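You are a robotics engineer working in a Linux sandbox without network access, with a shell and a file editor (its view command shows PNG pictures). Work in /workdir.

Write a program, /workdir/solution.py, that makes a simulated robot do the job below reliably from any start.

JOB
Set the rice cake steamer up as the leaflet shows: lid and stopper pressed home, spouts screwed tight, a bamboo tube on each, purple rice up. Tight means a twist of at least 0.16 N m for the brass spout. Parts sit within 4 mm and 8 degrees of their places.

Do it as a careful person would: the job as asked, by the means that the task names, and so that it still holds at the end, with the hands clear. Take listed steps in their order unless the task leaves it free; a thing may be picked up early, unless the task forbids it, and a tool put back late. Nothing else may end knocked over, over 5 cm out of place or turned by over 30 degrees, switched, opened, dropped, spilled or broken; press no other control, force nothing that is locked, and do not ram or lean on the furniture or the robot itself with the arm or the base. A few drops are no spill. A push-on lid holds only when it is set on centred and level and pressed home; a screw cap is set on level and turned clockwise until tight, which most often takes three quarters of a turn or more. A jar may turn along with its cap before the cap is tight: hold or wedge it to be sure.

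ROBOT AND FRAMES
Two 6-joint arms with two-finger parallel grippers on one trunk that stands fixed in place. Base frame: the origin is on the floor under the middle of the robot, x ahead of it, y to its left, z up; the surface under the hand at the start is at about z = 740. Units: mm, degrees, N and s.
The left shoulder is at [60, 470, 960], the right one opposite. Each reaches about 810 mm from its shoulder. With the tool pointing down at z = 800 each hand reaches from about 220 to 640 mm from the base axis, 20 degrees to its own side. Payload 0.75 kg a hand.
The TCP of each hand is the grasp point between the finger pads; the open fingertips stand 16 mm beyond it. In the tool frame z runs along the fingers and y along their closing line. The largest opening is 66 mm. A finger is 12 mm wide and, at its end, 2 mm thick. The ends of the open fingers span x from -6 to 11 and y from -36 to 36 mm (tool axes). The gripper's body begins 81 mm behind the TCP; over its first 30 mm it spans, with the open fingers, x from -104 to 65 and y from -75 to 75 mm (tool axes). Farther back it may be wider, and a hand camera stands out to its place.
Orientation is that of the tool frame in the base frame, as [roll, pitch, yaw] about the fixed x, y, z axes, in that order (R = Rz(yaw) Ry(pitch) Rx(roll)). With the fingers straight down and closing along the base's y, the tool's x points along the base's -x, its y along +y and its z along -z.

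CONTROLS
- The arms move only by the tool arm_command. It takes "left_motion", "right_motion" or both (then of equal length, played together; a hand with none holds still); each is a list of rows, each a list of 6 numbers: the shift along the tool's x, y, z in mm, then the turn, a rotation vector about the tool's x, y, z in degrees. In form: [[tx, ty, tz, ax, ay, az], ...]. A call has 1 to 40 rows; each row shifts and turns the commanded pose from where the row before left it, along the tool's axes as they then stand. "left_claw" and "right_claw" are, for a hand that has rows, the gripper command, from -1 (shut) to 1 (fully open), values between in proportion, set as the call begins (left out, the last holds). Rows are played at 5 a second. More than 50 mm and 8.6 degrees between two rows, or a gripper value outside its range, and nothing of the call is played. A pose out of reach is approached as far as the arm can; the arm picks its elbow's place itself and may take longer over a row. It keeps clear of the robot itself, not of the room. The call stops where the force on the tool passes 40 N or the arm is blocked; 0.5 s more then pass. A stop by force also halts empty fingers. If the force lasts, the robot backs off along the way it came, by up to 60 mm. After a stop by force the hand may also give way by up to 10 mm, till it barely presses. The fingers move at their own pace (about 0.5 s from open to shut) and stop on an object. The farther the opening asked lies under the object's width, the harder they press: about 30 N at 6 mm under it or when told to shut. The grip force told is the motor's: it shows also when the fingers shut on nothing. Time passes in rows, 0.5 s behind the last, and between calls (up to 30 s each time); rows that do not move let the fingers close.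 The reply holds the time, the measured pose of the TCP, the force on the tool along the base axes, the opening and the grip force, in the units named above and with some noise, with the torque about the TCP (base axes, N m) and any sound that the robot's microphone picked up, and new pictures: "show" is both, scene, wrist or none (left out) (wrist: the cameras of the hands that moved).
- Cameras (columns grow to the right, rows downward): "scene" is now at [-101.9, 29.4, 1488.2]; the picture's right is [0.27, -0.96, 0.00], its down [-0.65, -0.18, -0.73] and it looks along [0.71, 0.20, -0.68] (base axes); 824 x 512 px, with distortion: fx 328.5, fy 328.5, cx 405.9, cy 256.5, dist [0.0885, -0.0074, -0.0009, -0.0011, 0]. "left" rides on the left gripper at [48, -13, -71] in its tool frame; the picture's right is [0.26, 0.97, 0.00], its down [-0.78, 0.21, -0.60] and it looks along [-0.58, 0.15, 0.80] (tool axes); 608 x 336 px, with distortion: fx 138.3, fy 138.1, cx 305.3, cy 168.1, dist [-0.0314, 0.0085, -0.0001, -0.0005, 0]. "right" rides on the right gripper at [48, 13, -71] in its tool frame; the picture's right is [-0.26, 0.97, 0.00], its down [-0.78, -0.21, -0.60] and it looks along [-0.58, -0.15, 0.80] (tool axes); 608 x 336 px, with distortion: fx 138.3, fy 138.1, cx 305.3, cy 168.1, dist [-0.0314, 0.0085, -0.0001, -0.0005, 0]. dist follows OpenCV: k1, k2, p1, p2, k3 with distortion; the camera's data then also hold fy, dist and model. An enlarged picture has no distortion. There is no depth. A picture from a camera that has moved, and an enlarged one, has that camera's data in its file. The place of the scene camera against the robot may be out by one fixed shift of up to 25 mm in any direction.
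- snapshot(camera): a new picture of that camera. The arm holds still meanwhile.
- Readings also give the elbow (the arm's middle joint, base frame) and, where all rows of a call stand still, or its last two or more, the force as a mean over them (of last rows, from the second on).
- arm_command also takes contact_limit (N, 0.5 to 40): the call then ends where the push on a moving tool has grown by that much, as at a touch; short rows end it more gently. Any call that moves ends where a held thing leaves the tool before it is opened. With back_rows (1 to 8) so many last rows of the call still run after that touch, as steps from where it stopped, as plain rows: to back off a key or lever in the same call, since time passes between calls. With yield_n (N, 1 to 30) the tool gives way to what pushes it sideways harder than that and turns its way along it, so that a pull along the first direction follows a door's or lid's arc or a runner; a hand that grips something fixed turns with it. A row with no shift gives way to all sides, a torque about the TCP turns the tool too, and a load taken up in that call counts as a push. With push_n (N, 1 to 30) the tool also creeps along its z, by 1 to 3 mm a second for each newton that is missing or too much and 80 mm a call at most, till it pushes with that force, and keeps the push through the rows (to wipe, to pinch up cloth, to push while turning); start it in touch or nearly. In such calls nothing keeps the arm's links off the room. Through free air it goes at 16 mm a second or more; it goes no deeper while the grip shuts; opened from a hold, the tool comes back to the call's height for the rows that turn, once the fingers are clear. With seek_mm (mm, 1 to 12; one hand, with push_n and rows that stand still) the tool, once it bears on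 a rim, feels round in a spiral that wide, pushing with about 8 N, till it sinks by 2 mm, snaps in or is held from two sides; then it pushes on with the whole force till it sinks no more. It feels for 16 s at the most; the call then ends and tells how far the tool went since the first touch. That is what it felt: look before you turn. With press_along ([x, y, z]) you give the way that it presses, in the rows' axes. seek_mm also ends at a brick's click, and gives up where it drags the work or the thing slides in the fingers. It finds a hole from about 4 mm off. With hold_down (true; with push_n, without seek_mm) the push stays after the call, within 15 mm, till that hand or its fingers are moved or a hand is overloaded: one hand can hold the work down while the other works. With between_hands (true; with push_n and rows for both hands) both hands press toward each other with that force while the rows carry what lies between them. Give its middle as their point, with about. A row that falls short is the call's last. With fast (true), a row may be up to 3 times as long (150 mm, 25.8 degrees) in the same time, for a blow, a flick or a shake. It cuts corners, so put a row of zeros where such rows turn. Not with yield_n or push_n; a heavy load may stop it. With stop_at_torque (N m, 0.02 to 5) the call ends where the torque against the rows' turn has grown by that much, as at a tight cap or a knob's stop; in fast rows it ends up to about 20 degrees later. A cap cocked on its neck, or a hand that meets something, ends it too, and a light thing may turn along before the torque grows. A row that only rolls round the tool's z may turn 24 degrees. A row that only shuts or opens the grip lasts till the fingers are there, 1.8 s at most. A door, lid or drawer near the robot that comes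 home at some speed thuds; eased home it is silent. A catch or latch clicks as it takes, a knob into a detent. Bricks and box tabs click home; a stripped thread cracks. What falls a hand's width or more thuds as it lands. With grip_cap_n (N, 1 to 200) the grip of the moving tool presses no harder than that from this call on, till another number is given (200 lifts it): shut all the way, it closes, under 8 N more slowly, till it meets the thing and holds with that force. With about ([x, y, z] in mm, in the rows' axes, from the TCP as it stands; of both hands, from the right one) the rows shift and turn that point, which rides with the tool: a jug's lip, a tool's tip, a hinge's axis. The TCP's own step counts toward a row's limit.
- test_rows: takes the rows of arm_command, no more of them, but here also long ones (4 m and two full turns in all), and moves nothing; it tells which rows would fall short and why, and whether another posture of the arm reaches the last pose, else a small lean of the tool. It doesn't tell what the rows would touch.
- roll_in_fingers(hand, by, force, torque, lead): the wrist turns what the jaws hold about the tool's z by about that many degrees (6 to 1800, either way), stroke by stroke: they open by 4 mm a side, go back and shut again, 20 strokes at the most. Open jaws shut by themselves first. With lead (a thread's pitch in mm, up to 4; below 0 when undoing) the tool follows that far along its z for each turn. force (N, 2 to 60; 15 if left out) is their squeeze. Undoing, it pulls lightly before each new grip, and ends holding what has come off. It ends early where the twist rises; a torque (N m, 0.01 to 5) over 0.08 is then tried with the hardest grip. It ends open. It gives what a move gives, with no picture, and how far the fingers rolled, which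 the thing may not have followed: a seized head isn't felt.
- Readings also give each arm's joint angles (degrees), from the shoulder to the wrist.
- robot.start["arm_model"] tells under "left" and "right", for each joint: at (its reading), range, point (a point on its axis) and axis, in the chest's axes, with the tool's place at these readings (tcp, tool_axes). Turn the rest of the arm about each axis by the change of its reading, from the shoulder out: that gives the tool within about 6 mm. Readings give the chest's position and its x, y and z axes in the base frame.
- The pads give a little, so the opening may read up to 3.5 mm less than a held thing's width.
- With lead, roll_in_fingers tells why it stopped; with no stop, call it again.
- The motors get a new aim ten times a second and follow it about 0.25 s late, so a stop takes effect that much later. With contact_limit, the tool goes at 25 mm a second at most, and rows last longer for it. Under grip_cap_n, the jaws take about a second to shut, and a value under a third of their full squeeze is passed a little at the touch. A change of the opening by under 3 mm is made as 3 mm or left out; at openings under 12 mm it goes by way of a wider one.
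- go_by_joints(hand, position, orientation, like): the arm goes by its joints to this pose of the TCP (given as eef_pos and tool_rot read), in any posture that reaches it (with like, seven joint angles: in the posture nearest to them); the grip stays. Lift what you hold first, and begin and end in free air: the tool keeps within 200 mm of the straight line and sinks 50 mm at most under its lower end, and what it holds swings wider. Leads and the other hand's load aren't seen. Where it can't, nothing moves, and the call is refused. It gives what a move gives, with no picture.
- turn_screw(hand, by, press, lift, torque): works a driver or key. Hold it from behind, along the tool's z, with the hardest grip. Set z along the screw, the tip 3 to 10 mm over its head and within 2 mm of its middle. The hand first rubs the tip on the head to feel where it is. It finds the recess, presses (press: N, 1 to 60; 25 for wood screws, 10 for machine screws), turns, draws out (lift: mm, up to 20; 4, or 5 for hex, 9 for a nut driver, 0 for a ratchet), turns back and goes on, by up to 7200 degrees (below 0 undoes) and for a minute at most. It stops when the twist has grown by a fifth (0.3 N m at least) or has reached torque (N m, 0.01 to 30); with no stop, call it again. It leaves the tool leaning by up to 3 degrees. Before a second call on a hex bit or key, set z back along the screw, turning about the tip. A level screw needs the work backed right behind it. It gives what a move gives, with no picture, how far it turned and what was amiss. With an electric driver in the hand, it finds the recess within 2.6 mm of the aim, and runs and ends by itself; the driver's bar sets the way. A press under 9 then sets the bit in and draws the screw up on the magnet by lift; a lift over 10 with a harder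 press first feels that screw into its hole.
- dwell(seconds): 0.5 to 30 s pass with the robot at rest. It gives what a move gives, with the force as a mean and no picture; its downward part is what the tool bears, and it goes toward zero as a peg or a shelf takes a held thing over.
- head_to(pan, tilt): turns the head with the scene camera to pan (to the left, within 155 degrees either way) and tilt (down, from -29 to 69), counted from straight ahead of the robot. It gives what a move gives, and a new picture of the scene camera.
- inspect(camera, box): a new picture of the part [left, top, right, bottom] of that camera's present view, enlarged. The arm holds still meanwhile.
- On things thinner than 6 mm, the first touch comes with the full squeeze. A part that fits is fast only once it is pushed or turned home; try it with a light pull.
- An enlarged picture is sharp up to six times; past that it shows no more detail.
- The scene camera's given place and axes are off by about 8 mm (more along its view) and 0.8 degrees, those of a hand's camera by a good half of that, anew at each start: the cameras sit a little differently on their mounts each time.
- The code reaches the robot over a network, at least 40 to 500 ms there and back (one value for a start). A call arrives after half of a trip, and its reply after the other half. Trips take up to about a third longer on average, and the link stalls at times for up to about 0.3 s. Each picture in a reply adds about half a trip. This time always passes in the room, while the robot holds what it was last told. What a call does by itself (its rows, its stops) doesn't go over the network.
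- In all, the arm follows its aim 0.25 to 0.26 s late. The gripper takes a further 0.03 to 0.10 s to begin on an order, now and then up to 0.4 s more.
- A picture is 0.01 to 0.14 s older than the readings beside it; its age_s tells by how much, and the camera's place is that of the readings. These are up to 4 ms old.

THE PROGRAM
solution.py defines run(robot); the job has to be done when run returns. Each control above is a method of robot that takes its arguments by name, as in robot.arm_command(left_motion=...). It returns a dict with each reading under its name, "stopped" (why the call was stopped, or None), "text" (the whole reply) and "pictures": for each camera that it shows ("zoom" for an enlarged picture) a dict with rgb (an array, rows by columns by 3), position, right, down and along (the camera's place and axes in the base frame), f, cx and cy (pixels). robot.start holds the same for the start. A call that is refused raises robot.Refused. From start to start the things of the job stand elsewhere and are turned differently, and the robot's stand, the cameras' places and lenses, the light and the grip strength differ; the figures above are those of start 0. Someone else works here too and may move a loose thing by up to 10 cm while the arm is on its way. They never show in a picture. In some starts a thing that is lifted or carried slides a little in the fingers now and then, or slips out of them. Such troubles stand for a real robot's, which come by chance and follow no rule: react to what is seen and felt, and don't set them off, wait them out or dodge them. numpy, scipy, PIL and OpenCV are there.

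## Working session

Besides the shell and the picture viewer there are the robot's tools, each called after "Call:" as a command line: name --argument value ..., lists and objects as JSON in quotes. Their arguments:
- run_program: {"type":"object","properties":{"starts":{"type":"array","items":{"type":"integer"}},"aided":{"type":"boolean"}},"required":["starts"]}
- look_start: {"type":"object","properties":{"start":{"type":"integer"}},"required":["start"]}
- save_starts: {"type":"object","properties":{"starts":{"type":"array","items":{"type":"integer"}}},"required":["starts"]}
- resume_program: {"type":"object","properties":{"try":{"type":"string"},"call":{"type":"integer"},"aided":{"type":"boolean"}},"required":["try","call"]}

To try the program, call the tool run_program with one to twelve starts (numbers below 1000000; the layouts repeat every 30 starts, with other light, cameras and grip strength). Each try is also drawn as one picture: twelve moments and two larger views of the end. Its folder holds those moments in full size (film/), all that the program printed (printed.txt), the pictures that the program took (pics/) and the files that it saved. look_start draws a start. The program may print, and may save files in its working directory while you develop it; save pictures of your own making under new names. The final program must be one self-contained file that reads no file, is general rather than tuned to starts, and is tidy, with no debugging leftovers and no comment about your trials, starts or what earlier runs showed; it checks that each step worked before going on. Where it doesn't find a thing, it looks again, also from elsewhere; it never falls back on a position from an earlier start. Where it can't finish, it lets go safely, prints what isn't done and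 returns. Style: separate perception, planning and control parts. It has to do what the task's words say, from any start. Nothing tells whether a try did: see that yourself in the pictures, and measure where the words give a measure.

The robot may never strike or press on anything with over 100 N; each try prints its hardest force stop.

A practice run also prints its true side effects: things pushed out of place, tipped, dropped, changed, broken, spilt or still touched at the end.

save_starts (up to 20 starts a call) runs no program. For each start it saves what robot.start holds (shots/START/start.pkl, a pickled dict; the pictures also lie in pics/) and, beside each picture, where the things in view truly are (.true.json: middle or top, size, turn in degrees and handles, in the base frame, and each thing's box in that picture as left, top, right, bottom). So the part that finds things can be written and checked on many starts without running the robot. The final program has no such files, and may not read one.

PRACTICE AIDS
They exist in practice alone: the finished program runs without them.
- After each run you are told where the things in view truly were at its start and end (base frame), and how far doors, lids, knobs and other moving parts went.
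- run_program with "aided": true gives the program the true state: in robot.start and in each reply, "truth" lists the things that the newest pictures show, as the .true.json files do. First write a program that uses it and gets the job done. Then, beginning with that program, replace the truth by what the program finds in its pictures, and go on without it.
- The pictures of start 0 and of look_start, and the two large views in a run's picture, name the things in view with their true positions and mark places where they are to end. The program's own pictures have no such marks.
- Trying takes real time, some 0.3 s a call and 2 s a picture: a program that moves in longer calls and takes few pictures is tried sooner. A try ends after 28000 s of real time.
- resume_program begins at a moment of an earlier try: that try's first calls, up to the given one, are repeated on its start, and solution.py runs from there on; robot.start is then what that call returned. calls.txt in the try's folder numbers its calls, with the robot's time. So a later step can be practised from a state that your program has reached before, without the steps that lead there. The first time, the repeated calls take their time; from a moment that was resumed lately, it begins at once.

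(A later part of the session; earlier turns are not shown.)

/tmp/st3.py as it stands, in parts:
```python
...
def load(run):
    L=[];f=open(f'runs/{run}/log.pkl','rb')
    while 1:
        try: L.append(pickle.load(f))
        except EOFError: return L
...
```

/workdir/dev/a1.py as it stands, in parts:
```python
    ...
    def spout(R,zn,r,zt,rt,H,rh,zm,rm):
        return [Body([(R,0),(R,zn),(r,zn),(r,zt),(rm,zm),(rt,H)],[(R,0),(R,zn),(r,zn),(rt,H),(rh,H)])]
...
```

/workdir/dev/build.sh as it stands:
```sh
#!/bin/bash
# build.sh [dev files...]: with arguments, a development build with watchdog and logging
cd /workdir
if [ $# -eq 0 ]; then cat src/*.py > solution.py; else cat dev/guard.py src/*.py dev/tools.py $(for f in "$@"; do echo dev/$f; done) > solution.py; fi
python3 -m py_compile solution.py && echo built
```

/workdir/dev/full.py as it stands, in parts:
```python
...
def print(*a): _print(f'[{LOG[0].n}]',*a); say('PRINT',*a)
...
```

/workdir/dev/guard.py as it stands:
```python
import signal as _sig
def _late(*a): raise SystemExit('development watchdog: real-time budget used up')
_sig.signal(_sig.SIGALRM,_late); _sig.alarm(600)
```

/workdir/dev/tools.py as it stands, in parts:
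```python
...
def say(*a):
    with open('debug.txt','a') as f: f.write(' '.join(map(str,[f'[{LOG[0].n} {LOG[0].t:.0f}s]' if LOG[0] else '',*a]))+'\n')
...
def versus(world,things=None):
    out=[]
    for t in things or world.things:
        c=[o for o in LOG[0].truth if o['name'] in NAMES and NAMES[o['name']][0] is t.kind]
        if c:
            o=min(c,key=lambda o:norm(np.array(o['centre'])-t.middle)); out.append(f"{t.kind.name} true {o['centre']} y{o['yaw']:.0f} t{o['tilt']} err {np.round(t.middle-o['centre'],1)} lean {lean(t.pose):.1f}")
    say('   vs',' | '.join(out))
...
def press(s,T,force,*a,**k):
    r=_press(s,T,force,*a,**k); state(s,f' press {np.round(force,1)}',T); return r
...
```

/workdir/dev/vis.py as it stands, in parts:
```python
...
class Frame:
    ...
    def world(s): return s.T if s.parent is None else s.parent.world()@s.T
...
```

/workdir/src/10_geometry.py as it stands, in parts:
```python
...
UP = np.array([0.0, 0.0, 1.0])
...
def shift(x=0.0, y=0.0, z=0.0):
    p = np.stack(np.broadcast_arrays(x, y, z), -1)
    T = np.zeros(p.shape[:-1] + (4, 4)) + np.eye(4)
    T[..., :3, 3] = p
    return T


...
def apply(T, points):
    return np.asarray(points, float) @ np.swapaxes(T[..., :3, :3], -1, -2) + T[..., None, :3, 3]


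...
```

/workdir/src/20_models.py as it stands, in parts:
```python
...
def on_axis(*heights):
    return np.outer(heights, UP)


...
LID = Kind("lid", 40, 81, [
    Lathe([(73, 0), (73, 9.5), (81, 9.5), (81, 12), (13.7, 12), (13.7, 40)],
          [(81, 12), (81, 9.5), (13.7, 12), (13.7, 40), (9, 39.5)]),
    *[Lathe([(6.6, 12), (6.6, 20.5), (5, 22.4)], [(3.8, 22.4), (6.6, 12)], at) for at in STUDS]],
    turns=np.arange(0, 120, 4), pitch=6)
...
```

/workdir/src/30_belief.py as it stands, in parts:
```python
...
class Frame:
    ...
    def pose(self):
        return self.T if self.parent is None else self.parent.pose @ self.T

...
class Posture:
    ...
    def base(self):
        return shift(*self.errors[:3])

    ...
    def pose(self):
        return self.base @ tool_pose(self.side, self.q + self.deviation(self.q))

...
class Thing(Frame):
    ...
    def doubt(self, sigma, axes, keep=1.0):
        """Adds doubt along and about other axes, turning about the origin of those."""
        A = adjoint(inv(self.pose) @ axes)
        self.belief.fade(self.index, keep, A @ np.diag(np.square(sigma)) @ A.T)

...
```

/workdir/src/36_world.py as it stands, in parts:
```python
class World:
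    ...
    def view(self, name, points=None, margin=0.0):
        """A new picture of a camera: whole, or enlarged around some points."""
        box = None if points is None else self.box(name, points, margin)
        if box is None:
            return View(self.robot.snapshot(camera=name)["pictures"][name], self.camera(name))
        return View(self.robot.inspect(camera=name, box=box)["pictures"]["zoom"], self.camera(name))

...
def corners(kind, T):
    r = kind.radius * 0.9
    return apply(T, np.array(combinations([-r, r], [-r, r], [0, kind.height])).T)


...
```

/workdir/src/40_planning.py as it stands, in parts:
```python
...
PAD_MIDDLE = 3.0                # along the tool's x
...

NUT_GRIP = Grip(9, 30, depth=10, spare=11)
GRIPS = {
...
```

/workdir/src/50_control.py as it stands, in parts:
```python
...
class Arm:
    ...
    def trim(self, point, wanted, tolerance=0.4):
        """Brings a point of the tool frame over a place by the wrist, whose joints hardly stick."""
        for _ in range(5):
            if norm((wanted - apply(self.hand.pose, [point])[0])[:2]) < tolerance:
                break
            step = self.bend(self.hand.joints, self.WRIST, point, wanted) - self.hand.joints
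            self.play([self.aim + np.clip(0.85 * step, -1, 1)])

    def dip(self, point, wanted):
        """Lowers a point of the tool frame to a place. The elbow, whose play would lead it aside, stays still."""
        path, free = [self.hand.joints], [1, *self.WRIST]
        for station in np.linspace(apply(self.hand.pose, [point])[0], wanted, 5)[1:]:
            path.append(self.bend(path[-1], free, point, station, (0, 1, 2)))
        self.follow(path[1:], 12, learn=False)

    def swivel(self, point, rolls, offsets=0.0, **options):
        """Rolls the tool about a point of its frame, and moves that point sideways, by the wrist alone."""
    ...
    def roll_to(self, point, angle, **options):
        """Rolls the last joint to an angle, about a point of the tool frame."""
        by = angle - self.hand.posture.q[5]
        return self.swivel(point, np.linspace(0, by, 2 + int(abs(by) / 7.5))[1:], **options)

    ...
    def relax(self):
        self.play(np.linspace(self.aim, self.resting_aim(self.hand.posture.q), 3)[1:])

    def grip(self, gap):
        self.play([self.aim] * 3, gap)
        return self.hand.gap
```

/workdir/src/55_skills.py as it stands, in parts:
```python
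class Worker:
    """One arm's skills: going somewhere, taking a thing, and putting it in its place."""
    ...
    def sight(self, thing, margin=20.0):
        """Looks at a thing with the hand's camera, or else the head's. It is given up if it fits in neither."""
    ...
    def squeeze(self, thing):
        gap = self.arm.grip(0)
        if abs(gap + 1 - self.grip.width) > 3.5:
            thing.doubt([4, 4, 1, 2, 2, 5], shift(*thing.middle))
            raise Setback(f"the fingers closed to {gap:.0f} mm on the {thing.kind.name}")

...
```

```bash
cd /workdir; grep -v -e ' match ' -e ' follow ' -e '   vs ' -e CHECKPOINT runs/020_start95/debug.txt | cut -c1-170 | tail -n +231; echo; grep -v -e ' match ' -e ' follow ' -e '   vs ' -e CHECKPOINT runs/020_start47/debug.txt | grep -e TIGHTEN -e ROLL -e PRINT -e SEAT -e reply -e INSERTED -e END| cut -c1-130
```

```text
[456 1044s] TIGHTEN -50.8 lag 2.32 l [413.7  50.  869.6]  F [ 0.   0.2 -0.7] T [-0.16 -0.03  0.23] gap 28.4 33.2
[457 1046s] TIGHTEN -48.8 lag 2.33 l [413.7  49.9 869.6]  F [-1.4  1.2  1.5] T [-0.07 -0.06  0.24] gap 28.4 33.0
[458 1048s] TIGHTEN -46.8 lag 2.34 l [413.6  49.9 869.6]  F [ 1.6 -3.2  0.8] T [-0.2   0.03  0.24] gap 28.4 32.7
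[459 1049s] TIGHTEN -45.1 lag 2.64 l [413.6  49.7 869.6]  F [-0.8  1.6 -0.2] T [-0.19 -0.09  0.27] gap 28.4 32.8
[462 1052s] SEAT spout [-0.6 -0.1  0.8] lean 0.7
[463 1057s] STEP real 1251 blu[464,359,746]l0 gre[524,-252,750]l0 boi[420,104,793]l1 lid[420,104,858]l1F lea[726,68,871]l0 tub[517,-345,820]l0 tub[585,-181,819]l0 tub[637
[463 1057s] TAKE left stopper [534.99 323.89 758.07] cost 1.4 pitch 0 roll 0 h 22 aux False
[473 1077s] TOOK gap 26.3
[475 1080s] HOLD [ 4.  -0.1  7.2] axis [-0.02  0.   -1.  ]
[479 1089s] HOLD [ 4.1 -0.1  7.1] axis [-0.02  0.   -1.  ]
[486 1101s] BROUGHT [-0.1 -0.3 16. ] lean 0.2 q [-45.  36.  66.  -0.  78.   4.]
[487 1104s] LOWERED to 4.0 [ 0.3 -0.3  9.7] F [-0.9  0.8  3.6]
[488 1105s]  press [-0. -0. -2.] l [423.  101.4 905. ] err [-0.1  0.1  1.9] [ 0.1  0.1 -0. ] F [0.  0.5 3. ] T [0.01 0.03 0.01] gap 26.3 32.7
[489 1113s] STIR l [423.  101.8 901.9]  F [ 1.1 -1.   1.2] T [ 0.07  0.06 -0.01] gap 26.3 33.5
[490 1115s] LOWERED to 3.0 [ 0.  -0.5  3. ] F [-0.8  1.3 -0.7]
[490 1115s] INSERTED [ 0.  -0.5  3. ]
[491 1117s]  press [ -0.  -0. -12.] l [423.2 101.1 897.8] err [ 0.2  0.  -0.6] [ 0.1 -0.1  0. ] F [ 2.2 -1.9 19.7] T [0.08 0.09 0.04] gap 26.3 32.8
[492 1119s]  press [ -0.  -0. -18.] l [423.  101.3 897.8] err [-0.2  0.2  0. ] [ 0. -0.  0.] F [ 0.4 -1.1 24.4] T [-0.01  0.03  0.01] gap 26.3 32.7
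[493 1121s]    reply: heard: snap
[493 1121s]  press [ -0.  -0. -24.] l [422.7 101.4 896.1] err [-0.3  0.1 -1.6] [ 0.1 -0.2  0. ] F [ 5.6 -5.6 25.2] T [-0.01  0.1   0.03] gap 26.3 33.2
[495 1124s] SEAT stopper [-0.2  0.   0.3] lean 0.4
[497 1127s] STEP real 1336 blu[464,359,746]l0 gre[524,-252,750]l0 boi[420,104,793]l1 lid[420,104,857]l1F lea[726,68,871]l0 tub[517,-345,820]l0 tub[585,-181,819]l0 tub[637
[498 1133s] TAKE right tube [ 517.39 -344.92  819.59] cost 2.1 pitch 55 roll 0 h 100 aux False
[506 1153s] TOOK gap 35.3
[508 1156s] HOLD [ 2.  -0.1 -0.5] axis [-0.82 -0.   -0.57]
[512 1166s] HOLD [ 4.7 -0.1  1. ] axis [-0.79 -0.   -0.61]
[520 1178s] BROUGHT [-0.1 -0.3 34.3] lean 0.6 q [56. 50. 38. -7. 41. 10.]
[521 1181s] LOWERED to 20.0 [-0.2  0.1 19.4] F [2.3 4.5 1.4]
[522 1185s] LOWERED to 0.0 [ 0.1 -0.1  3. ] F [-1.9 -3.4 -0.9]
[522 1185s] INSERTED [ 0.1 -0.1  3. ]
[525 1190s] STEP real 1404 blu[464,359,746]l0 gre[523,-252,750]l0 boi[419,103,793]l1 lid[420,104,857]l1F lea[726,67,871]l0 tub[472,123,938]l1 tub[585,-182,819]l0 tub[636,
[525 1190s] TAKE right tube [ 584.81 -181.68  819.38] cost 2.1 pitch 55 roll 0 h 100 aux False
[533 1210s] TOOK gap 35.3
[535 1213s] HOLD [ 2.  -0.2  0. ] axis [-0.82 -0.   -0.57]
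[539 1223s] HOLD [ 2.9 -0.2  0.6] axis [-0.81 -0.   -0.59]
[548 1236s] BROUGHT [ 0.5  0.2 34.1] lean 1.0 q [ 69.  41.  55. -36.  40.  47.]
[549 1239s] LOWERED to 20.0 [ 0.   0.2 20.3] F [ 0.7  0.6 -0.1]
[550 1242s] LOWERED to 0.0 [-0.   0.4  1.6] F [-1.2 -1.5 -1.6]
[550 1242s] INSERTED [-0.   0.4  1.6]
[553 1247s] STEP real 1472 blu[464,359,746]l0 gre[523,-252,750]l0 boi[419,103,793]l1 lid[420,104,857]l1F lea[726,67,871]l0 tub[472,123,937]l0F tub[379,140,937]l2 tub[636,
[553 1247s] TAKE right tube [ 635.7  -261.68  819.01] cost 1.9 pitch 40 roll 0 h 100 aux False
[562 1269s] TOOK gap 35.3
[564 1272s] HOLD [ 3.5 -0.1  0.2] axis [-0.65 -0.   -0.76]
[568 1281s] HOLD [ 3.4 -0.1 -0.1] axis [-0.65 -0.01 -0.76]
[577 1296s] BROUGHT [-0.2 -1.  31.2] lean 0.9 q [57. 31. 67. -6. 43.  9.]
[578 1298s] LOWERED to 20.0 [-0.7  0.2 18.5] F [ 0.1  1.  -1.7]
[579 1302s] LOWERED to 0.0 [-0.   1.   1.8] F [ 0.  -1.1 -1.3]
[579 1302s] INSERTED [-0.   1.   1.8]
[582 1306s] STEP real 1539 blu[464,359,746]l0 gre[523,-252,750]l0 boi[419,103,793]l1 lid[420,104,857]l1F lea[726,67,871]l0 tub[472,123,937]l1F tub[378,139,937]l1F tub[411
[589 1319s] STOCK blu[465,360,746]l0 gre[522,-251,750]l0 boi[420,104,793]l1 lid[420,104,857]l1F lea[723,66,871]l1 tub[472,123,937]l1F tub[379,139,937]l1F tub[411,49,937]l
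[589 1319s] STEP real 1551 blu[465,360,746]l0 gre[522,-251,750]l0 boi[420,104,793]l1 lid[420,104,857]l1F lea[723,66,871]l1 tub[472,123,937]l1F tub[379,139,937]l1F tub[411
[589 1319s] PRINT The steamer is set up.
[589 1319s] END real 1551

[51 118s] INSERTED [0.7 1.  3.4]
[54 123s]    reply: heard: snap
[56 126s] SEAT lid [ 0.9  1.5 -2.1] lean 0.4
[115 248s] INSERTED [ 0.4 -0.1  5.6]
[117 255s] ROLL -159.8 False l [474.7  96.3 873.2]  F [ 2.3 -2.6  1. ] T [0.05 0.06 0.03] gap 40.8 0.0
[122 272s] ROLL 159.6 False l [473.2  95.1 870.8]  F [ 3.5 -3.5 11.3] T [ 0.12 -0.04  0.05] gap 28.6 32.5
[126 285s] ROLL -160.0 False l [474.   96.4 870.1]  F [ 1.8 -1.9 -0.4] T [0.07 0.04 0.04] gap 40.5 0.0
[133 302s] ROLL 159.5 False l [473.3  95.2 867.5]  F [ 4.8 -4.8 13.1] T [-0.03  0.03  0.05] gap 28.2 33.1
[137 315s] ROLL -160.0 False l [474.1  96.6 867.9]  F [ 0.8 -1.4  1.3] T [0.1  0.02 0.02] gap 41.1 0.1
[145 331s]    reply: stopped in row 9 (left hand): the torque grew by the amount asked; the commanded pose is now the measured one
[145 331s] ROLL 64.4 True l [475.   91.4 866.3]  F [ 0.3 -0.5 -0.2] T [-0.02  0.11 -0.04] gap 28.6 33.0
[146 333s] TIGHTEN 65.4 lag 1.08 l [475.   91.3 866.2]  F [-2.9  3.1 -0.4] T [-0.03  0.    0.03] gap 28.6 33.1
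[147 334s] TIGHTEN 67.5 lag 0.98 l [474.9  91.4 866.2]  F [-2.4  2.4  0. ] T [ 0.   -0.07  0.02] gap 28.6 33.3
[148 336s] TIGHTEN 69.4 lag 1.14 l [474.9  91.4 866.2]  F [ 2.9 -2.7  3.8] T [0.12 0.04 0.07] gap 28.6 33.1
[149 337s] TIGHTEN 71.1 lag 1.38 l [474.8  91.4 866.2]  F [ 3.2 -4.2  4.6] T [0.16 0.07 0.07] gap 28.6 32.9
[150 338s] TIGHTEN 73.3 lag 1.26 l [474.6  91.5 866.2]  F [-3.4  2.8 -1.1] T [ 0.02 -0.14  0.09] gap 28.6 32.8
[151 340s]    reply: stopped in row 2 (left hand): the torque grew by the amount asked; the commanded pose is now the measured one
[151 340s] ROLL 75.3 True l [474.6  91.5 866.3]  F [-3.9  4.4 -0.2] T [-0.2  -0.09 -0.05] gap 28.6 32.7
[152 341s] TIGHTEN 76.8 lag 0.66 l [474.6  91.5 866.2]  F [ 2.5 -3.   3.3] T [-0.04 -0.04  0.06] gap 28.6 33.3
[153 342s] TIGHTEN 78.6 lag 0.84 l [474.6  91.5 866.2]  F [ 3.  -2.5  3.2] T [ 0.05 -0.03  0.1 ] gap 28.6 32.8
[154 344s] TIGHTEN 80.3 lag 1.13 l [474.6  91.6 866.2]  F [ 3.3 -3.3  3.8] T [ 0.14 -0.08  0.17] gap 28.6 33.3
[155 345s] TIGHTEN 82.1 lag 1.39 l [474.5  91.6 866.2]  F [-0.7  0.   1.5] T [ 0.1  -0.17  0.19] gap 28.6 33.0
[156 347s] TIGHTEN 84.0 lag 1.48 l [474.3  91.7 866.2]  F [ 2.2 -4.2  5.3] T [0.25 0.01 0.31] gap 28.6 33.0
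[159 349s] SEAT spout [ 1.  -0.1  2. ] lean 1.1
[219 491s] INSERTED [-0.7  0.6  5.4]
[221 498s] ROLL -159.8 False l [389.6 136.4 877. ]  F [-0.2  0.4 -0.6] T [-0.08 -0.02 -0.03] gap 41.5 0.0
[226 515s] ROLL 159.7 False l [387.6 136.4 875. ]  F [ 4.7 -5.2  6.1] T [ 0.12 -0.12  0.01] gap 28.6 33.2
[230 528s] ROLL -159.6 False l [388.6 138.9 874.5]  F [-1.9  1.  -0.1] T [-0.09 -0.01  0.02] gap 40.8 0.1
[238 549s] ROLL 159.7 False l [387.2 137.1 872.8]  F [ 1.8 -2.   5.9] T [ 0.03 -0.18  0.04] gap 28.6 33.0
[242 562s] ROLL -159.5 False l [389.  138.7 873.4]  F [-0.9 -0.3 -0.3] T [-0.04 -0.01 -0.02] gap 40.5 0.1
[247 578s] ROLL 159.5 False l [387.1 137.4 870.3]  F [ 2.4 -3.4  7.9] T [ 0.07 -0.15  0.05] gap 28.6 33.0
[251 592s] ROLL -160.1 False l [389.3 139.4 870.9]  F [-0.3  1.1  0.3] T [ 0.   -0.02  0.01] gap 41.5 0.0
[260 607s]    reply: stopped in row 16 (left hand): the torque grew by the amount asked; the commanded pose is now the measured on
[260 607s] ROLL -55.2 True l [392.4 136.9 869.9]  F [-0.8  0.5  3. ] T [-0.1   0.07 -0.13] gap 28.6 33.0
[261 608s] TIGHTEN -54.4 lag 1.27 l [392.4 136.9 869.9]  F [-0.3  0.   2. ] T [0.07 0.12 0.11] gap 28.6 32.9
[262 610s] TIGHTEN -52.5 lag 1.32 l [392.4 136.8 869.8]  F [ 1.5 -0.8  2.3] T [0.29 0.13 0.14] gap 28.6 32.6
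[263 611s] TIGHTEN -50.5 lag 1.41 l [392.4 136.7 869.9]  F [ 1.1 -1.1  3.7] T [0.29 0.13 0.14] gap 28.6 33.2
[264 612s] TIGHTEN -48.5 lag 1.36 l [392.4 136.7 869.8]  F [ 1.  -1.5  2.2] T [0.3  0.07 0.21] gap 28.6 32.5
[265 614s] TIGHTEN -46.5 lag 1.36 l [392.4 136.6 869.8]  F [ 0.8 -1.4  3.1] T [0.25 0.07 0.23] gap 28.6 33.0
[266 615s] TIGHTEN -44.8 lag 1.71 l [392.4 136.6 869.8]  F [-0.1 -0.3  1.5] T [0.22 0.09 0.25] gap 28.6 32.8
[267 617s] TIGHTEN -42.8 lag 1.67 l [392.4 136.5 869.8]  F [ 1.4 -0.8  3.1] T [0.24 0.11 0.26] gap 28.6 33.0
[268 618s] TIGHTEN -40.6 lag 1.49 l [392.5 136.4 869.8]  F [ 1.  -0.3  3.4] T [0.28 0.08 0.3 ] gap 28.6 32.9
[271 621s] SEAT spout [0.  0.1 1.1] lean 0.7
[318 736s] INSERTED [0.2 0.6 7. ]
[320 742s] ROLL -159.4 False l [395.   42.4 872.6]  F [-0.8  0.9 -0.2] T [-0.05 -0.06 -0.03] gap 40.8 0.0
[328 763s] ROLL 159.6 False l [392.9  42.9 870.3]  F [ 2.9 -4.2  8. ] T [0.1  0.   0.04] gap 28.6 33.2
[332 776s] ROLL -159.6 False l [394.9  43.7 871.9]  F [-1.1  2.1 -1.2] T [-0.07 -0.02 -0.01] gap 40.5 0.1
[339 794s] ROLL 159.6 False l [392.6  43.1 868.3]  F [ 3.6 -5.1  8.5] T [-0.19  0.09  0.04] gap 27.9 32.9
[343 806s] ROLL -159.9 False l [395.   43.4 871. ]  F [-1.1  1.6 -0.4] T [-0.03 -0.05 -0.03] gap 40.8 0.0
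[350 827s] ROLL 159.9 False l [392.5  43.2 867.7]  F [ 2.2 -4.1 12.7] T [0.15 0.06 0.06] gap 28.2 33.4
[354 840s] ROLL -159.5 False l [395.   43.2 871.4]  F [ 0.2 -0.6  0.1] T [-0.05 -0.03  0.  ] gap 41.1 0.0
[360 851s]    reply: stopped in row 16 (left hand): the torque grew by the amount asked; the commanded pose is now the measured on
[360 851s] ROLL -54.0 True l [397.5  42.  869.6]  F [0.5 0.3 4.4] T [-0.2   0.1  -0.19] gap 28.6 32.9
[361 852s] TIGHTEN -54.1 lag 2.10 l [397.5  42.1 869.7]  F [-1.7  2.9  0.4] T [-0.32 -0.03  0.2 ] gap 28.6 33.1
[362 854s] TIGHTEN -52.2 lag 2.22 l [397.5  42.  869.7]  F [-0.5 -0.9  0.9] T [-0.15 -0.06  0.21] gap 28.6 32.9
[363 855s] TIGHTEN -50.6 lag 2.63 l [397.5  41.9 869.7]  F [ 0.3 -1.6 -0.2] T [-0.07  0.04  0.25] gap 28.6 33.0
[364 857s] TIGHTEN -48.1 lag 2.13 l [396.8  42.2 870. ]  F [-1.1  1.  -0.6] T [ 0.05 -0.05  0.18] gap 28.6 33.1
[365 858s] TIGHTEN -46.2 lag 2.27 l [397.   42.1 870. ]  F [-0.1  0.7  1.5] T [0.13 0.02 0.23] gap 28.6 32.8
[366 860s] TIGHTEN -44.5 lag 2.49 l [397.   42.  869.9]  F [-0.6  0.   1.4] T [ 0.18 -0.03  0.28] gap 28.6 32.9
[369 862s] SEAT spout [-0.7  0.2  0.2] lean 1.0
[399 923s] INSERTED [-0.5  0.2  3. ]
[402 928s]    reply: heard: snap
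[404 931s] SEAT stopper [-1.   0.9  0.2] lean 0.6
[434 993s] INSERTED [-0.8  1.2  2.6]
[465 1052s] INSERTED [0.4 1.  1.4]
[492 1106s] INSERTED [0.3 1.5 2.1]
[502 1123s] PRINT The steamer is set up.
[502 1123s] END real 1353
```

```bash
cd /workdir; python3 - <<'E'
import pickle
L=[]
with open('runs/020_start95/log.pkl','rb') as f:
    for _ in range(5000):
        try: L.append(pickle.load(f))
        except EOFError: break
for n,kw,d in L[::-1]:
    if d.get('truth') and d.get('pictures'):
        for o in d['truth']: print(o)
        break
import collections
print(collections.Counter(n for n,_,_ in L))
E
```

```text
{'name': 'steamer boiler', 'centre': [416.0, 104.0, 793.0], 'size': [221.0, 157.0, 105.0], 'yaw': -9.0, 'tilt': 0, 'foot_top_z': [740.0, 845.0]}
{'name': 'bamboo tube', 'centre': [374.0, 139.0, 937.0], 'size': [37.0, 37.0, 150.0], 'yaw': 149.0, 'tilt': 0, 'foot_top_z': [862.0, 1012.0]}
{'name': 'bamboo tube', 'centre': [468.0, 122.0, 936.0], 'size': [37.0, 37.0, 150.0], 'yaw': 62.0, 'tilt': 0, 'foot_top_z': [861.0, 1011.0]}
{'name': 'bamboo tube', 'centre': [407.0, 49.0, 936.0], 'size': [37.0, 37.0, 150.0], 'yaw': 151.0, 'tilt': 0, 'foot_top_z': [861.0, 1011.0]}
{'name': 'steamer lid', 'centre': [416.0, 104.0, 857.0], 'size': [162.0, 162.0, 40.0], 'yaw': -70.0, 'tilt': 0, 'foot_top_z': [837.0, 877.0]}
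{'name': 'cork stopper', 'centre': [416.0, 104.0, 880.0], 'size': [28.0, 28.0, 29.0], 'yaw': -127.0, 'tilt': 0, 'foot_top_z': [865.0, 894.0]}
{'name': 'brass spout', 'centre': [468.0, 123.0, 869.0], 'size': [30.0, 30.0, 40.0], 'yaw': 122.0, 'tilt': 0, 'foot_top_z': [849.0, 889.0]}
{'name': 'brass spout', 'centre': [407.0, 49.0, 869.0], 'size': [30.0, 30.0, 40.0], 'yaw': -140.0, 'tilt': 0, 'foot_top_z': [849.0, 889.0]}
{'name': 'brass spout', 'centre': [374.0, 139.0, 870.0], 'size': [30.0, 30.0, 40.0], 'yaw': -117.0, 'tilt': 0, 'foot_top_z': [850.0, 890.0]}
{'name': 'blue tray', 'centre': [461.0, 358.0, 747.0], 'size': [240.0, 270.0, 14.0], 'yaw': -96.0, 'tilt': 0, 'foot_top_z': [740.0, 754.0]}
{'name': 'green tray', 'centre': [519.0, -249.0, 751.0], 'size': [240.0, 270.0, 22.0], 'yaw': -92.0, 'tilt': 0, 'foot_top_z': [740.0, 762.0]}
Counter({'arm_command': 445, 'inspect': 95, 'snapshot': 43, 'go_by_joints': 5, 'start': 1, 'head_to': 1})
```

```bash
cd /workdir; ls runs/020_start47/ck* ; cat > dev/x1.py <<'E'
RESUME='020_start47/ck_job_92.pkl'
def screw(self, spout, socket):
    pivot = np.array([PAD_MIDDLE, 0, 10])
    for stroke in range(5):
        self.arm.roll_to(pivot, -self.STROKE)
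        self.sight(spout, 45)
        self.arm.trim(pivot, spout.pose[:3, 3], 0.6)
        self.squeeze(spout)
        self.arm.press(self.hand.pose, -(5 if stroke<2 else 14) * UP, 2)
        if stroke<2:
            self.arm.roll_to(pivot, self.STROKE, stop_at_torque=0.2)
        else:
            self.arm.roll_to(pivot, 45, stop_at_torque=0.2)
            for i in range(45):
                self.arm.swivel(pivot, [1.0, 2.0])
                if i%5==4: self.world.view('scene',corners(LID,socket.base.pose),20); versus(self.world,[spout,socket.base])
                if 'crack' in ' '.join(self.world.sounds): break
            raise SystemExit
        self.arm.relax()
        self.arm.grip(self.grip.opening)
        spout.doubt([0.3, 0.3, 1.5, 1, 1, 0], shift(*spout.middle))
Worker.screw=screw
E
grep -n STEP runs/020_start47/debug.txt | cut -c1-40
```

```text
runs/020_start47/ck_job_160.pkl
runs/020_start47/ck_job_197.pkl
runs/020_start47/ck_job_27.pkl
runs/020_start47/ck_job_272.pkl
runs/020_start47/ck_job_295.pkl
runs/020_start47/ck_job_370.pkl
runs/020_start47/ck_job_406.pkl
runs/020_start47/ck_job_437.pkl
runs/020_start47/ck_job_468.pkl
runs/020_start47/ck_job_495.pkl
runs/020_start47/ck_job_502.pkl
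runs/020_start47/ck_job_58.pkl
runs/020_start47/ck_job_69.pkl
runs/020_start47/ck_job_91.pkl
111:[27 81s] STEP real 108 blu[452,380,7
154:[58 128s] STEP real 168 blu[452,380,
170:[69 149s] STEP real 193 blu[451,380,
206:[91 207s] STEP real 256 blu[452,381,
273:[160 354s] STEP real 432 blu[450,382
332:[197 454s] STEP real 549 blu[451,380
397:[272 626s] STEP real 752 blu[451,381
433:[295 692s] STEP real 824 blu[450,381
500:[370 867s] STEP real 1030 blu[450,38
548:[406 933s] STEP real 1118 blu[450,38
590:[437 997s] STEP real 1193 blu[450,38
632:[468 1056s] STEP real 1269 blu[451,3
673:[495 1110s] STEP real 1340 blu[451,3
682:[502 1123s] STEP real 1353 blu[451,3
```

```bash
cd /workdir; sed -i 's/ck_job_92/ck_job_91/' dev/x1.py; dev/build.sh full.py x1.py
```

```text
built
```

Call:
resume_program --try "020_start47" --call 91 --aided true

```text
start 47: the program ran to its end; ended at 389 s after 103 calls; force stops 0; side effects: steamer lid is still touched; steamer spout0 is still touched; picture: runs/021_start47/film.png
truly, at the start (base frame, mm): steamer boiler middle [436.0, 77.0, 792.0], turned 160.0 degrees; bamboo tube middle [490.0, -134.0, 819.0], turned 83.0 degrees; bamboo tube middle [396.0, -179.0, 819.0], turned 116.0 degrees; bamboo tube middle [592.0, -203.0, 815.0], turned -88.0 degrees; steamer lid middle [403.0, 402.0, 764.0], turned -172.0 degrees; cork stopper middle [527.0, 333.0, 758.0], turned 84.0 degrees; brass spout middle [366.0, -118.0, 764.0], turned 83.0 degrees; brass spout middle [445.0, -301.0, 757.0], turned -174.0 degrees; brass spout middle [327.0, -245.0, 757.0], turned -26.0 degrees; green tray middle [422.0, -196.0, 751.0], turned -97.0 degrees; blue tray middle [444.0, 382.0, 747.0], turned -96.0 degrees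; leaflet middle [735.0, 186.0, 873.0], turned -83.0 degrees
truly, at the end (base frame, mm): steamer boiler middle [415.0, 103.0, 793.0], turned 148.0 degrees; bamboo tube middle [490.0, -134.0, 819.0], turned 83.0 degrees; bamboo tube middle [396.0, -179.0, 819.0], turned 116.0 degrees; bamboo tube middle [592.0, -203.0, 815.0], turned -88.0 degrees; steamer lid middle [415.0, 103.0, 857.0], turned 143.0 degrees; cork stopper middle [527.0, 333.0, 758.0], turned 84.0 degrees; brass spout middle [469.0, 96.0, 870.0], turned -36.0 degrees; brass spout middle [445.0, -303.0, 757.0], turned -137.0 degrees; brass spout middle [328.0, -243.0, 757.0], turned 11.0 degrees; leaflet middle [735.0, 186.0, 873.0], turned -83.0 degrees; blue tray middle [444.0, 382.0, 747.0], turned -96.0 degrees; green tray middle [422.0, -196.0, 751.0], turned -97.0 degrees
```

```bash
cd /workdir; d=$(ls -d runs/* | tail -1); grep -v -e ' match ' -e ' follow ' -e CHECKPOINT $d/debug.txt | cut -c1-210 | tail -80
```

```text
[95 216s]    vs spout true [369.0, 87.0, 869.0] y148 t0 err [ 1.2 -1.5  0.3] lean 0.2
[97 219s]    vs spout true [369.0, 87.0, 869.0] y148 t0 err [ 1.2 -1.4  0.3] lean 0.1
[99 224s] TOOK gap 28.9
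[101 227s] HOLD [3.5 0.1 9.9] axis [-0.01 -0.   -1.  ]
[101 227s]    vs spout true [369.0, 87.0, 906.0] y148 t0 err [ 2.  -1.2  0.2] lean 0.7
[103 229s]    vs lid true [418.0, 91.0, 857.0] y155 t0 err [ 2.5 -2.  -0.4] lean 0.3
[105 234s] HOLD [3.5 0.  9.9] axis [-0.01 -0.   -1.  ]
[105 234s]    vs spout true [472.0, 96.0, 901.0] y158 t0 err [ 2.3 -1.7  0.8] lean 0.2
[106 234s]    vs lid true [418.0, 91.0, 857.0] y155 t0 err [ 2.4 -2.1 -0.4] lean 0.3
[110 242s] BROUGHT [ 0.1 -0.2 15.9] lean 0.6 q [-43.  47.  50.  -0.  82.   2.]
[111 245s] LOWERED to 5 [ 0.6 -0.4  8.4] F [ 2.3 -0.3  5. ]
[112 246s]  press [-0. -0. -2.] l [477.9  92.  873.3] err [-0.5  0.8 -1. ] [0.1 0.1 0. ] F [0.3 0.7 1.7] T [-0.04  0.21 -0.02] gap 28.9 33.3
[112 246s] INSERTED [0.  0.5 5.4]
[114 253s] ROLL -159.8 False l [473.8  97.6 870.7]  F [-0.1 -0.1  0.7] T [0.03 0.03 0.  ] gap 40.8 0.1
[115 253s]    vs spout true [473.0, 96.0, 874.0] y159 t0 err [ 2.1 -1.  -0.5] lean 1.7
[117 258s]  press [-0. -0. -5.] l [474.   97.4 870.1] err [ 0.   0.1 -0.1] [-0.2 -0.1  0.1] F [ 3.6 -2.8 11.7] T [-0.09  0.07  0.04] gap 28.2 33.1
[119 268s] ROLL 159.7 False l [472.3  96.2 868. ]  F [ 3.1 -2.7  8.8] T [ 0.04 -0.04  0.05] gap 27.5 32.9
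[123 281s] ROLL -160.0 False l [473.   97.7 869. ]  F [ 0.1 -0.5 -0.4] T [ 0.03  0.07 -0.05] gap 40.5 0.0
[124 281s]    vs spout true [472.0, 97.0, 873.0] y-166 t0 err [ 3.1 -1.8 -0.4] lean 2.0
[128 287s]  press [-0. -0. -5.] l [474.5  96.8 869.1] err [ 0.1  0.  -0.1] [0.  0.  0.1] F [0.6 0.  7.9] T [-0.14 -0.03 -0.01] gap 27.9 32.8
[130 298s] ROLL 159.6 False l [473.1  96.1 866.5]  F [ 4.7 -4.5  9.8] T [-0.04 -0.09  0.04] gap 27.5 32.7
[134 310s] ROLL -159.7 False l [473.4  97.6 866.6]  F [-0.8  0.2 -0.9] T [ 0.02  0.   -0.02] gap 40.5 0.0
[135 310s]    vs spout true [472.0, 97.0, 871.0] y-131 t0 err [ 3.1 -1.8  0.3] lean 2.1
[139 317s]  press [ -0.  -0. -14.] l [474.6  96.7 867. ] err [-0.1  0.2 -1. ] [-0.2 -0.1  0. ] F [ 5.2 -4.7 19.1] T [-0.06  0.15  0.01] gap 27.5 32.5
[140 323s]    reply: stopped in row 25 (left hand): the torque grew by the amount asked; the commanded pose is now the measured one
[140 323s] ROLL 13.0 True l [476.   93.5 865.7]  F [-3.5  3.9  1. ] T [-0.23 -0.24 -0.09] gap 27.5 32.4
[141 324s] TIGHTEN 13.9 lag 1.14 l [476.   93.4 865.6]  F [-2.9  3.3  0. ] T [-0.13 -0.2   0.04] gap 27.5 32.7
[142 325s] TIGHTEN 15.7 lag 1.35 l [476.   93.4 865.6]  F [-1.9  2.1 -0.6] T [-0.07 -0.2   0.05] gap 27.5 33.1
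[143 327s] TIGHTEN 17.9 lag 1.22 l [475.9  93.3 865.6]  F [-1.4  1.9 -0.8] T [-0.08 -0.24  0.03] gap 27.5 33.0
[144 328s] TIGHTEN 19.9 lag 1.14 l [475.9  93.3 865.6]  F [-3.   2.2  1.5] T [-0.03 -0.24  0.08] gap 27.5 33.5
[145 330s] TIGHTEN 21.6 lag 1.52 l [475.8  93.2 865.6]  F [ 0.9 -0.8  0.8] T [ 0.05 -0.12  0.05] gap 27.5 32.9
[146 330s]    vs spout true [472.0, 97.0, 870.0] y43 t0 err [ 3.1 -1.8  1.3] lean 2.1 | lid true [418.0, 92.0, 857.0] y156 t0 err [ 2.1 -2.8 -0.2] lean 0.2
[147 331s] TIGHTEN 23.6 lag 1.53 l [475.8  93.2 865.6]  F [ 0.2 -0.8  1.5] T [ 0.16 -0.17  0.05] gap 27.5 33.3
[148 333s] TIGHTEN 25.9 lag 1.22 l [475.7  93.2 865.6]  F [ 0.1 -0.2  1.9] T [ 0.14 -0.29  0.07] gap 27.5 33.2
[149 334s] TIGHTEN 27.8 lag 1.25 l [475.7  93.1 865.5]  F [ 2.8 -3.7  6.8] T [ 0.33 -0.04  0.1 ] gap 27.5 33.2
[150 336s] TIGHTEN 29.4 lag 1.64 l [475.6  93.1 865.6]  F [-0.1 -1.   2.4] T [ 0.16 -0.18  0.09] gap 27.5 32.9
[151 337s] TIGHTEN 31.3 lag 1.77 l [475.5  93.1 865.6]  F [ 0.1 -1.8  1.3] T [ 0.12 -0.26  0.12] gap 27.5 32.8
[152 337s]    vs spout true [472.0, 97.0, 870.0] y33 t0 err [ 3.1 -1.8  1.3] lean 2.1 | lid true [418.0, 92.0, 857.0] y156 t0 err [ 2.1 -2.8 -0.2] lean 0.2
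[153 339s] TIGHTEN 33.3 lag 1.76 l [475.5  93.  865.8]  F [ 0.5 -2.3  3. ] T [ 0.18 -0.29  0.23] gap 27.5 33.0
[154 340s] TIGHTEN 35.6 lag 1.53 l [475.3  93.  865.9]  F [-2.4  3.4  0.4] T [ 0.   -0.44  0.19] gap 27.5 33.1
[155 342s] TIGHTEN 36.9 lag 2.16 l [475.3  92.9 865.8]  F [ 1.3 -3.1  0.9] T [ 0.16 -0.18  0.27] gap 27.5 33.2
[156 343s] TIGHTEN 39.2 lag 1.89 l [475.   93.1 865.9]  F [-3.7  2.8  0.5] T [ 0.01 -0.49  0.22] gap 27.5 33.1
[157 344s] TIGHTEN 40.7 lag 2.38 l [475.   93.  865.8]  F [ 1.5 -2.9  2.3] T [ 0.19 -0.33  0.38] gap 27.5 33.0
[158 344s]    vs spout true [472.0, 97.0, 870.0] y24 t0 err [ 3.1 -1.8  1.3] lean 2.1 | lid true [417.0, 92.0, 857.0] y155 t0 err [ 3.1 -2.8 -0.2] lean 0.2
[159 346s] TIGHTEN 42.6 lag 2.44 l [474.9  92.8 865.8]  F [ 1.1 -1.9  1.3] T [ 0.21 -0.22  0.34] gap 27.5 33.3
[160 348s] TIGHTEN 44.6 lag 2.44 l [475.   92.6 865.8]  F [ 3.6 -5.4  4.9] T [ 0.26 -0.16  0.36] gap 27.5 32.9
[161 349s] TIGHTEN 46.9 lag 2.21 l [474.4  92.5 866. ]  F [ 0.2 -1.2  0.3] T [ 0.05 -0.4   0.28] gap 27.5 32.9
[162 350s] TIGHTEN 48.5 lag 2.56 l [474.4  92.4 865.9]  F [ 2.3 -4.1  5.6] T [ 0.27 -0.2   0.37] gap 27.5 32.5
[163 352s] TIGHTEN 50.6 lag 2.44 l [474.3  92.3 865.9]  F [ 1.9 -3.8  4.1] T [ 0.19 -0.2   0.33] gap 27.5 33.0
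[164 352s]    vs spout true [472.0, 96.0, 870.0] y14 t0 err [ 3.1 -0.8  1.3] lean 2.1 | lid true [417.0, 93.0, 857.0] y153 t0 err [ 3.1 -3.8 -0.2] lean 0.2
[165 353s] TIGHTEN 52.9 lag 2.23 l [474.1  92.2 865.9]  F [ 1.6 -1.7  0.4] T [ 0.12 -0.5   0.37] gap 27.5 32.9
[166 355s] TIGHTEN 54.9 lag 2.21 l [474.   92.1 865.9]  F [ 1.2 -1.9  0.9] T [ 0.11 -0.48  0.31] gap 27.5 33.4
[167 356s] TIGHTEN 57.1 lag 2.03 l [473.8  92.3 865.8]  F [ 2.4 -2.7  3.7] T [ 0.07 -0.16  0.27] gap 27.5 32.6
[168 358s] TIGHTEN 58.7 lag 2.34 l [473.8  92.2 865.8]  F [ 2.2 -3.3  5.6] T [ 0.14 -0.15  0.29] gap 27.5 33.2
[169 359s] TIGHTEN 61.0 lag 2.04 l [473.6  92.1 865.8]  F [ 1.3 -2.7  3.5] T [ 0.06 -0.28  0.28] gap 27.5 32.8
[170 359s]    vs spout true [471.0, 96.0, 870.0] y4 t0 err [ 4.1 -0.8  1.3] lean 2.1 | lid true [416.0, 95.0, 857.0] y151 t0 err [ 4.1 -5.8 -0.2] lean 0.2
[171 361s] TIGHTEN 62.9 lag 2.20 l [473.5  92.1 865.8]  F [ 2.4 -2.9  3.2] T [ 0.1  -0.26  0.32] gap 27.5 32.8
[172 362s] TIGHTEN 65.2 lag 1.88 l [472.8  92.4 865.7]  F [ 1.3 -2.3  6.2] T [ 0.07 -0.07  0.18] gap 27.5 33.2
[173 364s] TIGHTEN 66.8 lag 2.31 l [472.8  92.3 865.7]  F [ 2.2 -4.4  4.6] T [ 0.19 -0.12  0.35] gap 27.5 32.9
[174 365s] TIGHTEN 68.9 lag 2.18 l [472.7  92.2 865.7]  F [ 2.9 -3.5  6.7] T [ 0.22 -0.11  0.28] gap 27.5 32.9
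[175 367s] TIGHTEN 71.0 lag 2.06 l [472.5  92.2 865.8]  F [ 2.2 -3.5  2.7] T [ 0.09 -0.28  0.23] gap 27.5 32.5
[176 367s]    vs spout true [471.0, 96.0, 870.0] y-6 t0 err [ 4.1 -0.8  1.3] lean 2.1 | lid true [416.0, 96.0, 857.0] y149 t0 err [ 4.1 -6.8 -0.2] lean 0.2
[177 368s] TIGHTEN 73.4 lag 1.73 l [472.3  92.2 865.8]  F [ 1.8 -3.4  2.2] T [0.26 0.04 0.17] gap 27.5 32.7
[178 370s] TIGHTEN 75.0 lag 2.13 l [471.7  92.7 865.9]  F [-0.4 -0.7  0.6] T [ 0.   -0.3   0.28] gap 27.5 33.4
[179 371s] TIGHTEN 76.5 lag 2.63 l [471.8  92.6 865.8]  F [ 1.8 -3.2  4.4] T [ 0.22 -0.28  0.35] gap 27.5 32.7
[180 373s] TIGHTEN 78.9 lag 2.14 l [471.2  92.9 866.1]  F [-0.3 -1.   0.2] T [-0.01 -0.23  0.25] gap 27.5 32.7
[181 374s] TIGHTEN 80.6 lag 2.53 l [471.2  92.9 866. ]  F [-0.5 -2.   1.2] T [ 0.06 -0.31  0.31] gap 27.5 32.9
[182 374s]    vs spout true [470.0, 96.0, 870.0] y-16 t0 err [ 5.1 -0.8  1.3] lean 2.1 | lid true [415.0, 99.0, 857.0] y147 t0 err [ 5.1 -9.8 -0.2] lean 0.2
[183 376s] TIGHTEN 82.6 lag 2.49 l [471.3  92.8 865.9]  F [ 2.3 -4.3  4.9] T [ 0.25 -0.25  0.32] gap 27.5 32.8
[184 377s] TIGHTEN 84.8 lag 2.30 l [471.2  92.8 865.9]  F [ 3.2 -3.3  7. ] T [ 0.24 -0.02  0.24] gap 27.5 33.1
[185 379s] TIGHTEN 86.9 lag 2.20 l [471.2  92.8 866. ]  F [ 3.  -3.8  4.3] T [ 0.25 -0.21  0.3 ] gap 27.5 32.8
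[186 380s] TIGHTEN 88.8 lag 2.25 l [471.1  92.7 866.1]  F [ 2.2 -4.5  4.5] T [ 0.15 -0.22  0.34] gap 27.5 33.5
[187 381s] TIGHTEN 91.2 lag 1.86 l [470.6  93.3 866. ]  F [-0.3 -0.4  0.9] T [-0.04 -0.23  0.23] gap 27.5 32.6
[188 381s]    vs spout true [469.0, 96.0, 870.0] y-26 t0 err [ 6.1 -0.8  1.3] lean 2.1 | lid true [414.0, 102.0, 857.0] y145 t0 err [  6.1 -12.8  -0.2] lean 0.2
[189 383s] TIGHTEN 92.8 lag 2.26 l [470.7  93.2 865.9]  F [-0.9 -1.7  1.5] T [ 0.09 -0.28  0.27] gap 27.5 33.3
[190 384s] TIGHTEN 94.9 lag 2.18 l [470.6  93.2 865.9]  F [-0.7 -1.7  3.4] T [ 0.18 -0.22  0.29] gap 27.5 32.7
[191 386s] TIGHTEN 97.0 lag 2.10 l [470.6  93.1 865.9]  F [ 1.1 -1.7  2.7] T [ 0.09 -0.23  0.3 ] gap 27.5 33.4
[192 387s] TIGHTEN 98.7 lag 2.43 l [470.5  93.1 865.9]  F [-1.1 -1.6  2. ] T [ 0.09 -0.27  0.3 ] gap 27.5 33.4
[193 389s] TIGHTEN 100.8 lag 2.25 l [470.5  93.2 866. ]  F [-0.4 -1.2  1.1] T [-0.13 -0.24  0.29] gap 27.5 33.2
[194 389s]    vs spout true [469.0, 96.0, 870.0] y-36 t0 err [ 6.1 -0.8  1.3] lean 2.1 | lid true [415.0, 103.0, 857.0] y143 t0 err [  5.1 -13.8  -0.2] lean 0.2
```

```bash
cd /workdir; sed -i 's/^NUT_GRIP = Grip(9, 30, depth=10, spare=11)/NUT_GRIP = Grip(10, 30, depth=11, spare=11)/' src/40_planning.py
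cat > dev/x1.py <<'E'
RESUME='020_start47/ck_job_91.pkl'
def screw(self, spout, socket):
    pivot = np.array([PAD_MIDDLE, 0, 11])
    for stroke in range(6):
        self.arm.roll_to(pivot, -self.STROKE)
        self.sight(spout, 45)
        nut = apply(spout.pose, on_axis(10))[0]
        for _ in range(3):
            if abs(nut - apply(self.hand.pose, [pivot])[0])[2] > 0.8:
                self.arm.dip(pivot, nut)
        self.arm.trim(pivot, nut, 0.6)
        say('GRIPAT',apply(self.hand.pose, [pivot])[0]-nut)
        self.squeeze(spout)
        self.arm.press(self.hand.pose, -4 * UP, 2)
        if self.arm.roll_to(pivot, self.STROKE, stop_at_torque=0.08):
            self.arm.press(self.hand.pose, -12 * UP, 2)
            for i in range(35):
                self.arm.swivel(pivot, [1.0, 2.0])
                if i%3==2: self.world.view('scene',corners(LID,socket.base.pose),20); versus(self.world,[spout,socket.base])
                if 'crack' in ' '.join(self.world.sounds): break
            raise SystemExit
        self.arm.relax()
        self.arm.grip(self.grip.opening)
        spout.doubt([0.3, 0.3, 1.5, 1, 1, 0], shift(*spout.middle))
Worker.screw=screw
E
dev/build.sh full.py x1.py
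```

```text
built
```

Call:
resume_program --try "020_start47" --call 91 --aided true

```text
start 47: the program ran to its end; ended at 417 s after 114 calls; force stops 0; side effects: steamer lid is still touched; steamer spout0 is still touched; picture: runs/022_start47/film.png
truly, at the start (base frame, mm): steamer boiler middle [436.0, 77.0, 792.0], turned 160.0 degrees; bamboo tube middle [490.0, -134.0, 819.0], turned 83.0 degrees; bamboo tube middle [396.0, -179.0, 819.0], turned 116.0 degrees; bamboo tube middle [592.0, -203.0, 815.0], turned -88.0 degrees; steamer lid middle [403.0, 402.0, 764.0], turned -172.0 degrees; cork stopper middle [527.0, 333.0, 758.0], turned 84.0 degrees; brass spout middle [366.0, -118.0, 764.0], turned 83.0 degrees; brass spout middle [445.0, -301.0, 757.0], turned -174.0 degrees; brass spout middle [327.0, -245.0, 757.0], turned -26.0 degrees; green tray middle [422.0, -196.0, 751.0], turned -97.0 degrees; blue tray middle [444.0, 382.0, 747.0], turned -96.0 degrees; leaflet middle [735.0, 186.0, 873.0], turned -83.0 degrees
truly, at the end (base frame, mm): steamer boiler middle [418.0, 91.0, 793.0], turned 157.0 degrees; bamboo tube middle [490.0, -134.0, 819.0], turned 83.0 degrees; bamboo tube middle [396.0, -179.0, 819.0], turned 116.0 degrees; bamboo tube middle [592.0, -203.0, 815.0], turned -88.0 degrees; steamer lid middle [418.0, 91.0, 857.0], turned 152.0 degrees; cork stopper middle [527.0, 333.0, 758.0], turned 84.0 degrees; brass spout middle [473.0, 93.0, 869.0], turned 145.0 degrees; brass spout middle [445.0, -303.0, 757.0], turned -137.0 degrees; brass spout middle [328.0, -243.0, 757.0], turned 11.0 degrees; leaflet middle [735.0, 186.0, 873.0], turned -83.0 degrees; blue tray middle [444.0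, 382.0, 747.0], turned -96.0 degrees; green tray middle [422.0, -196.0, 751.0], turned -97.0 degrees
```

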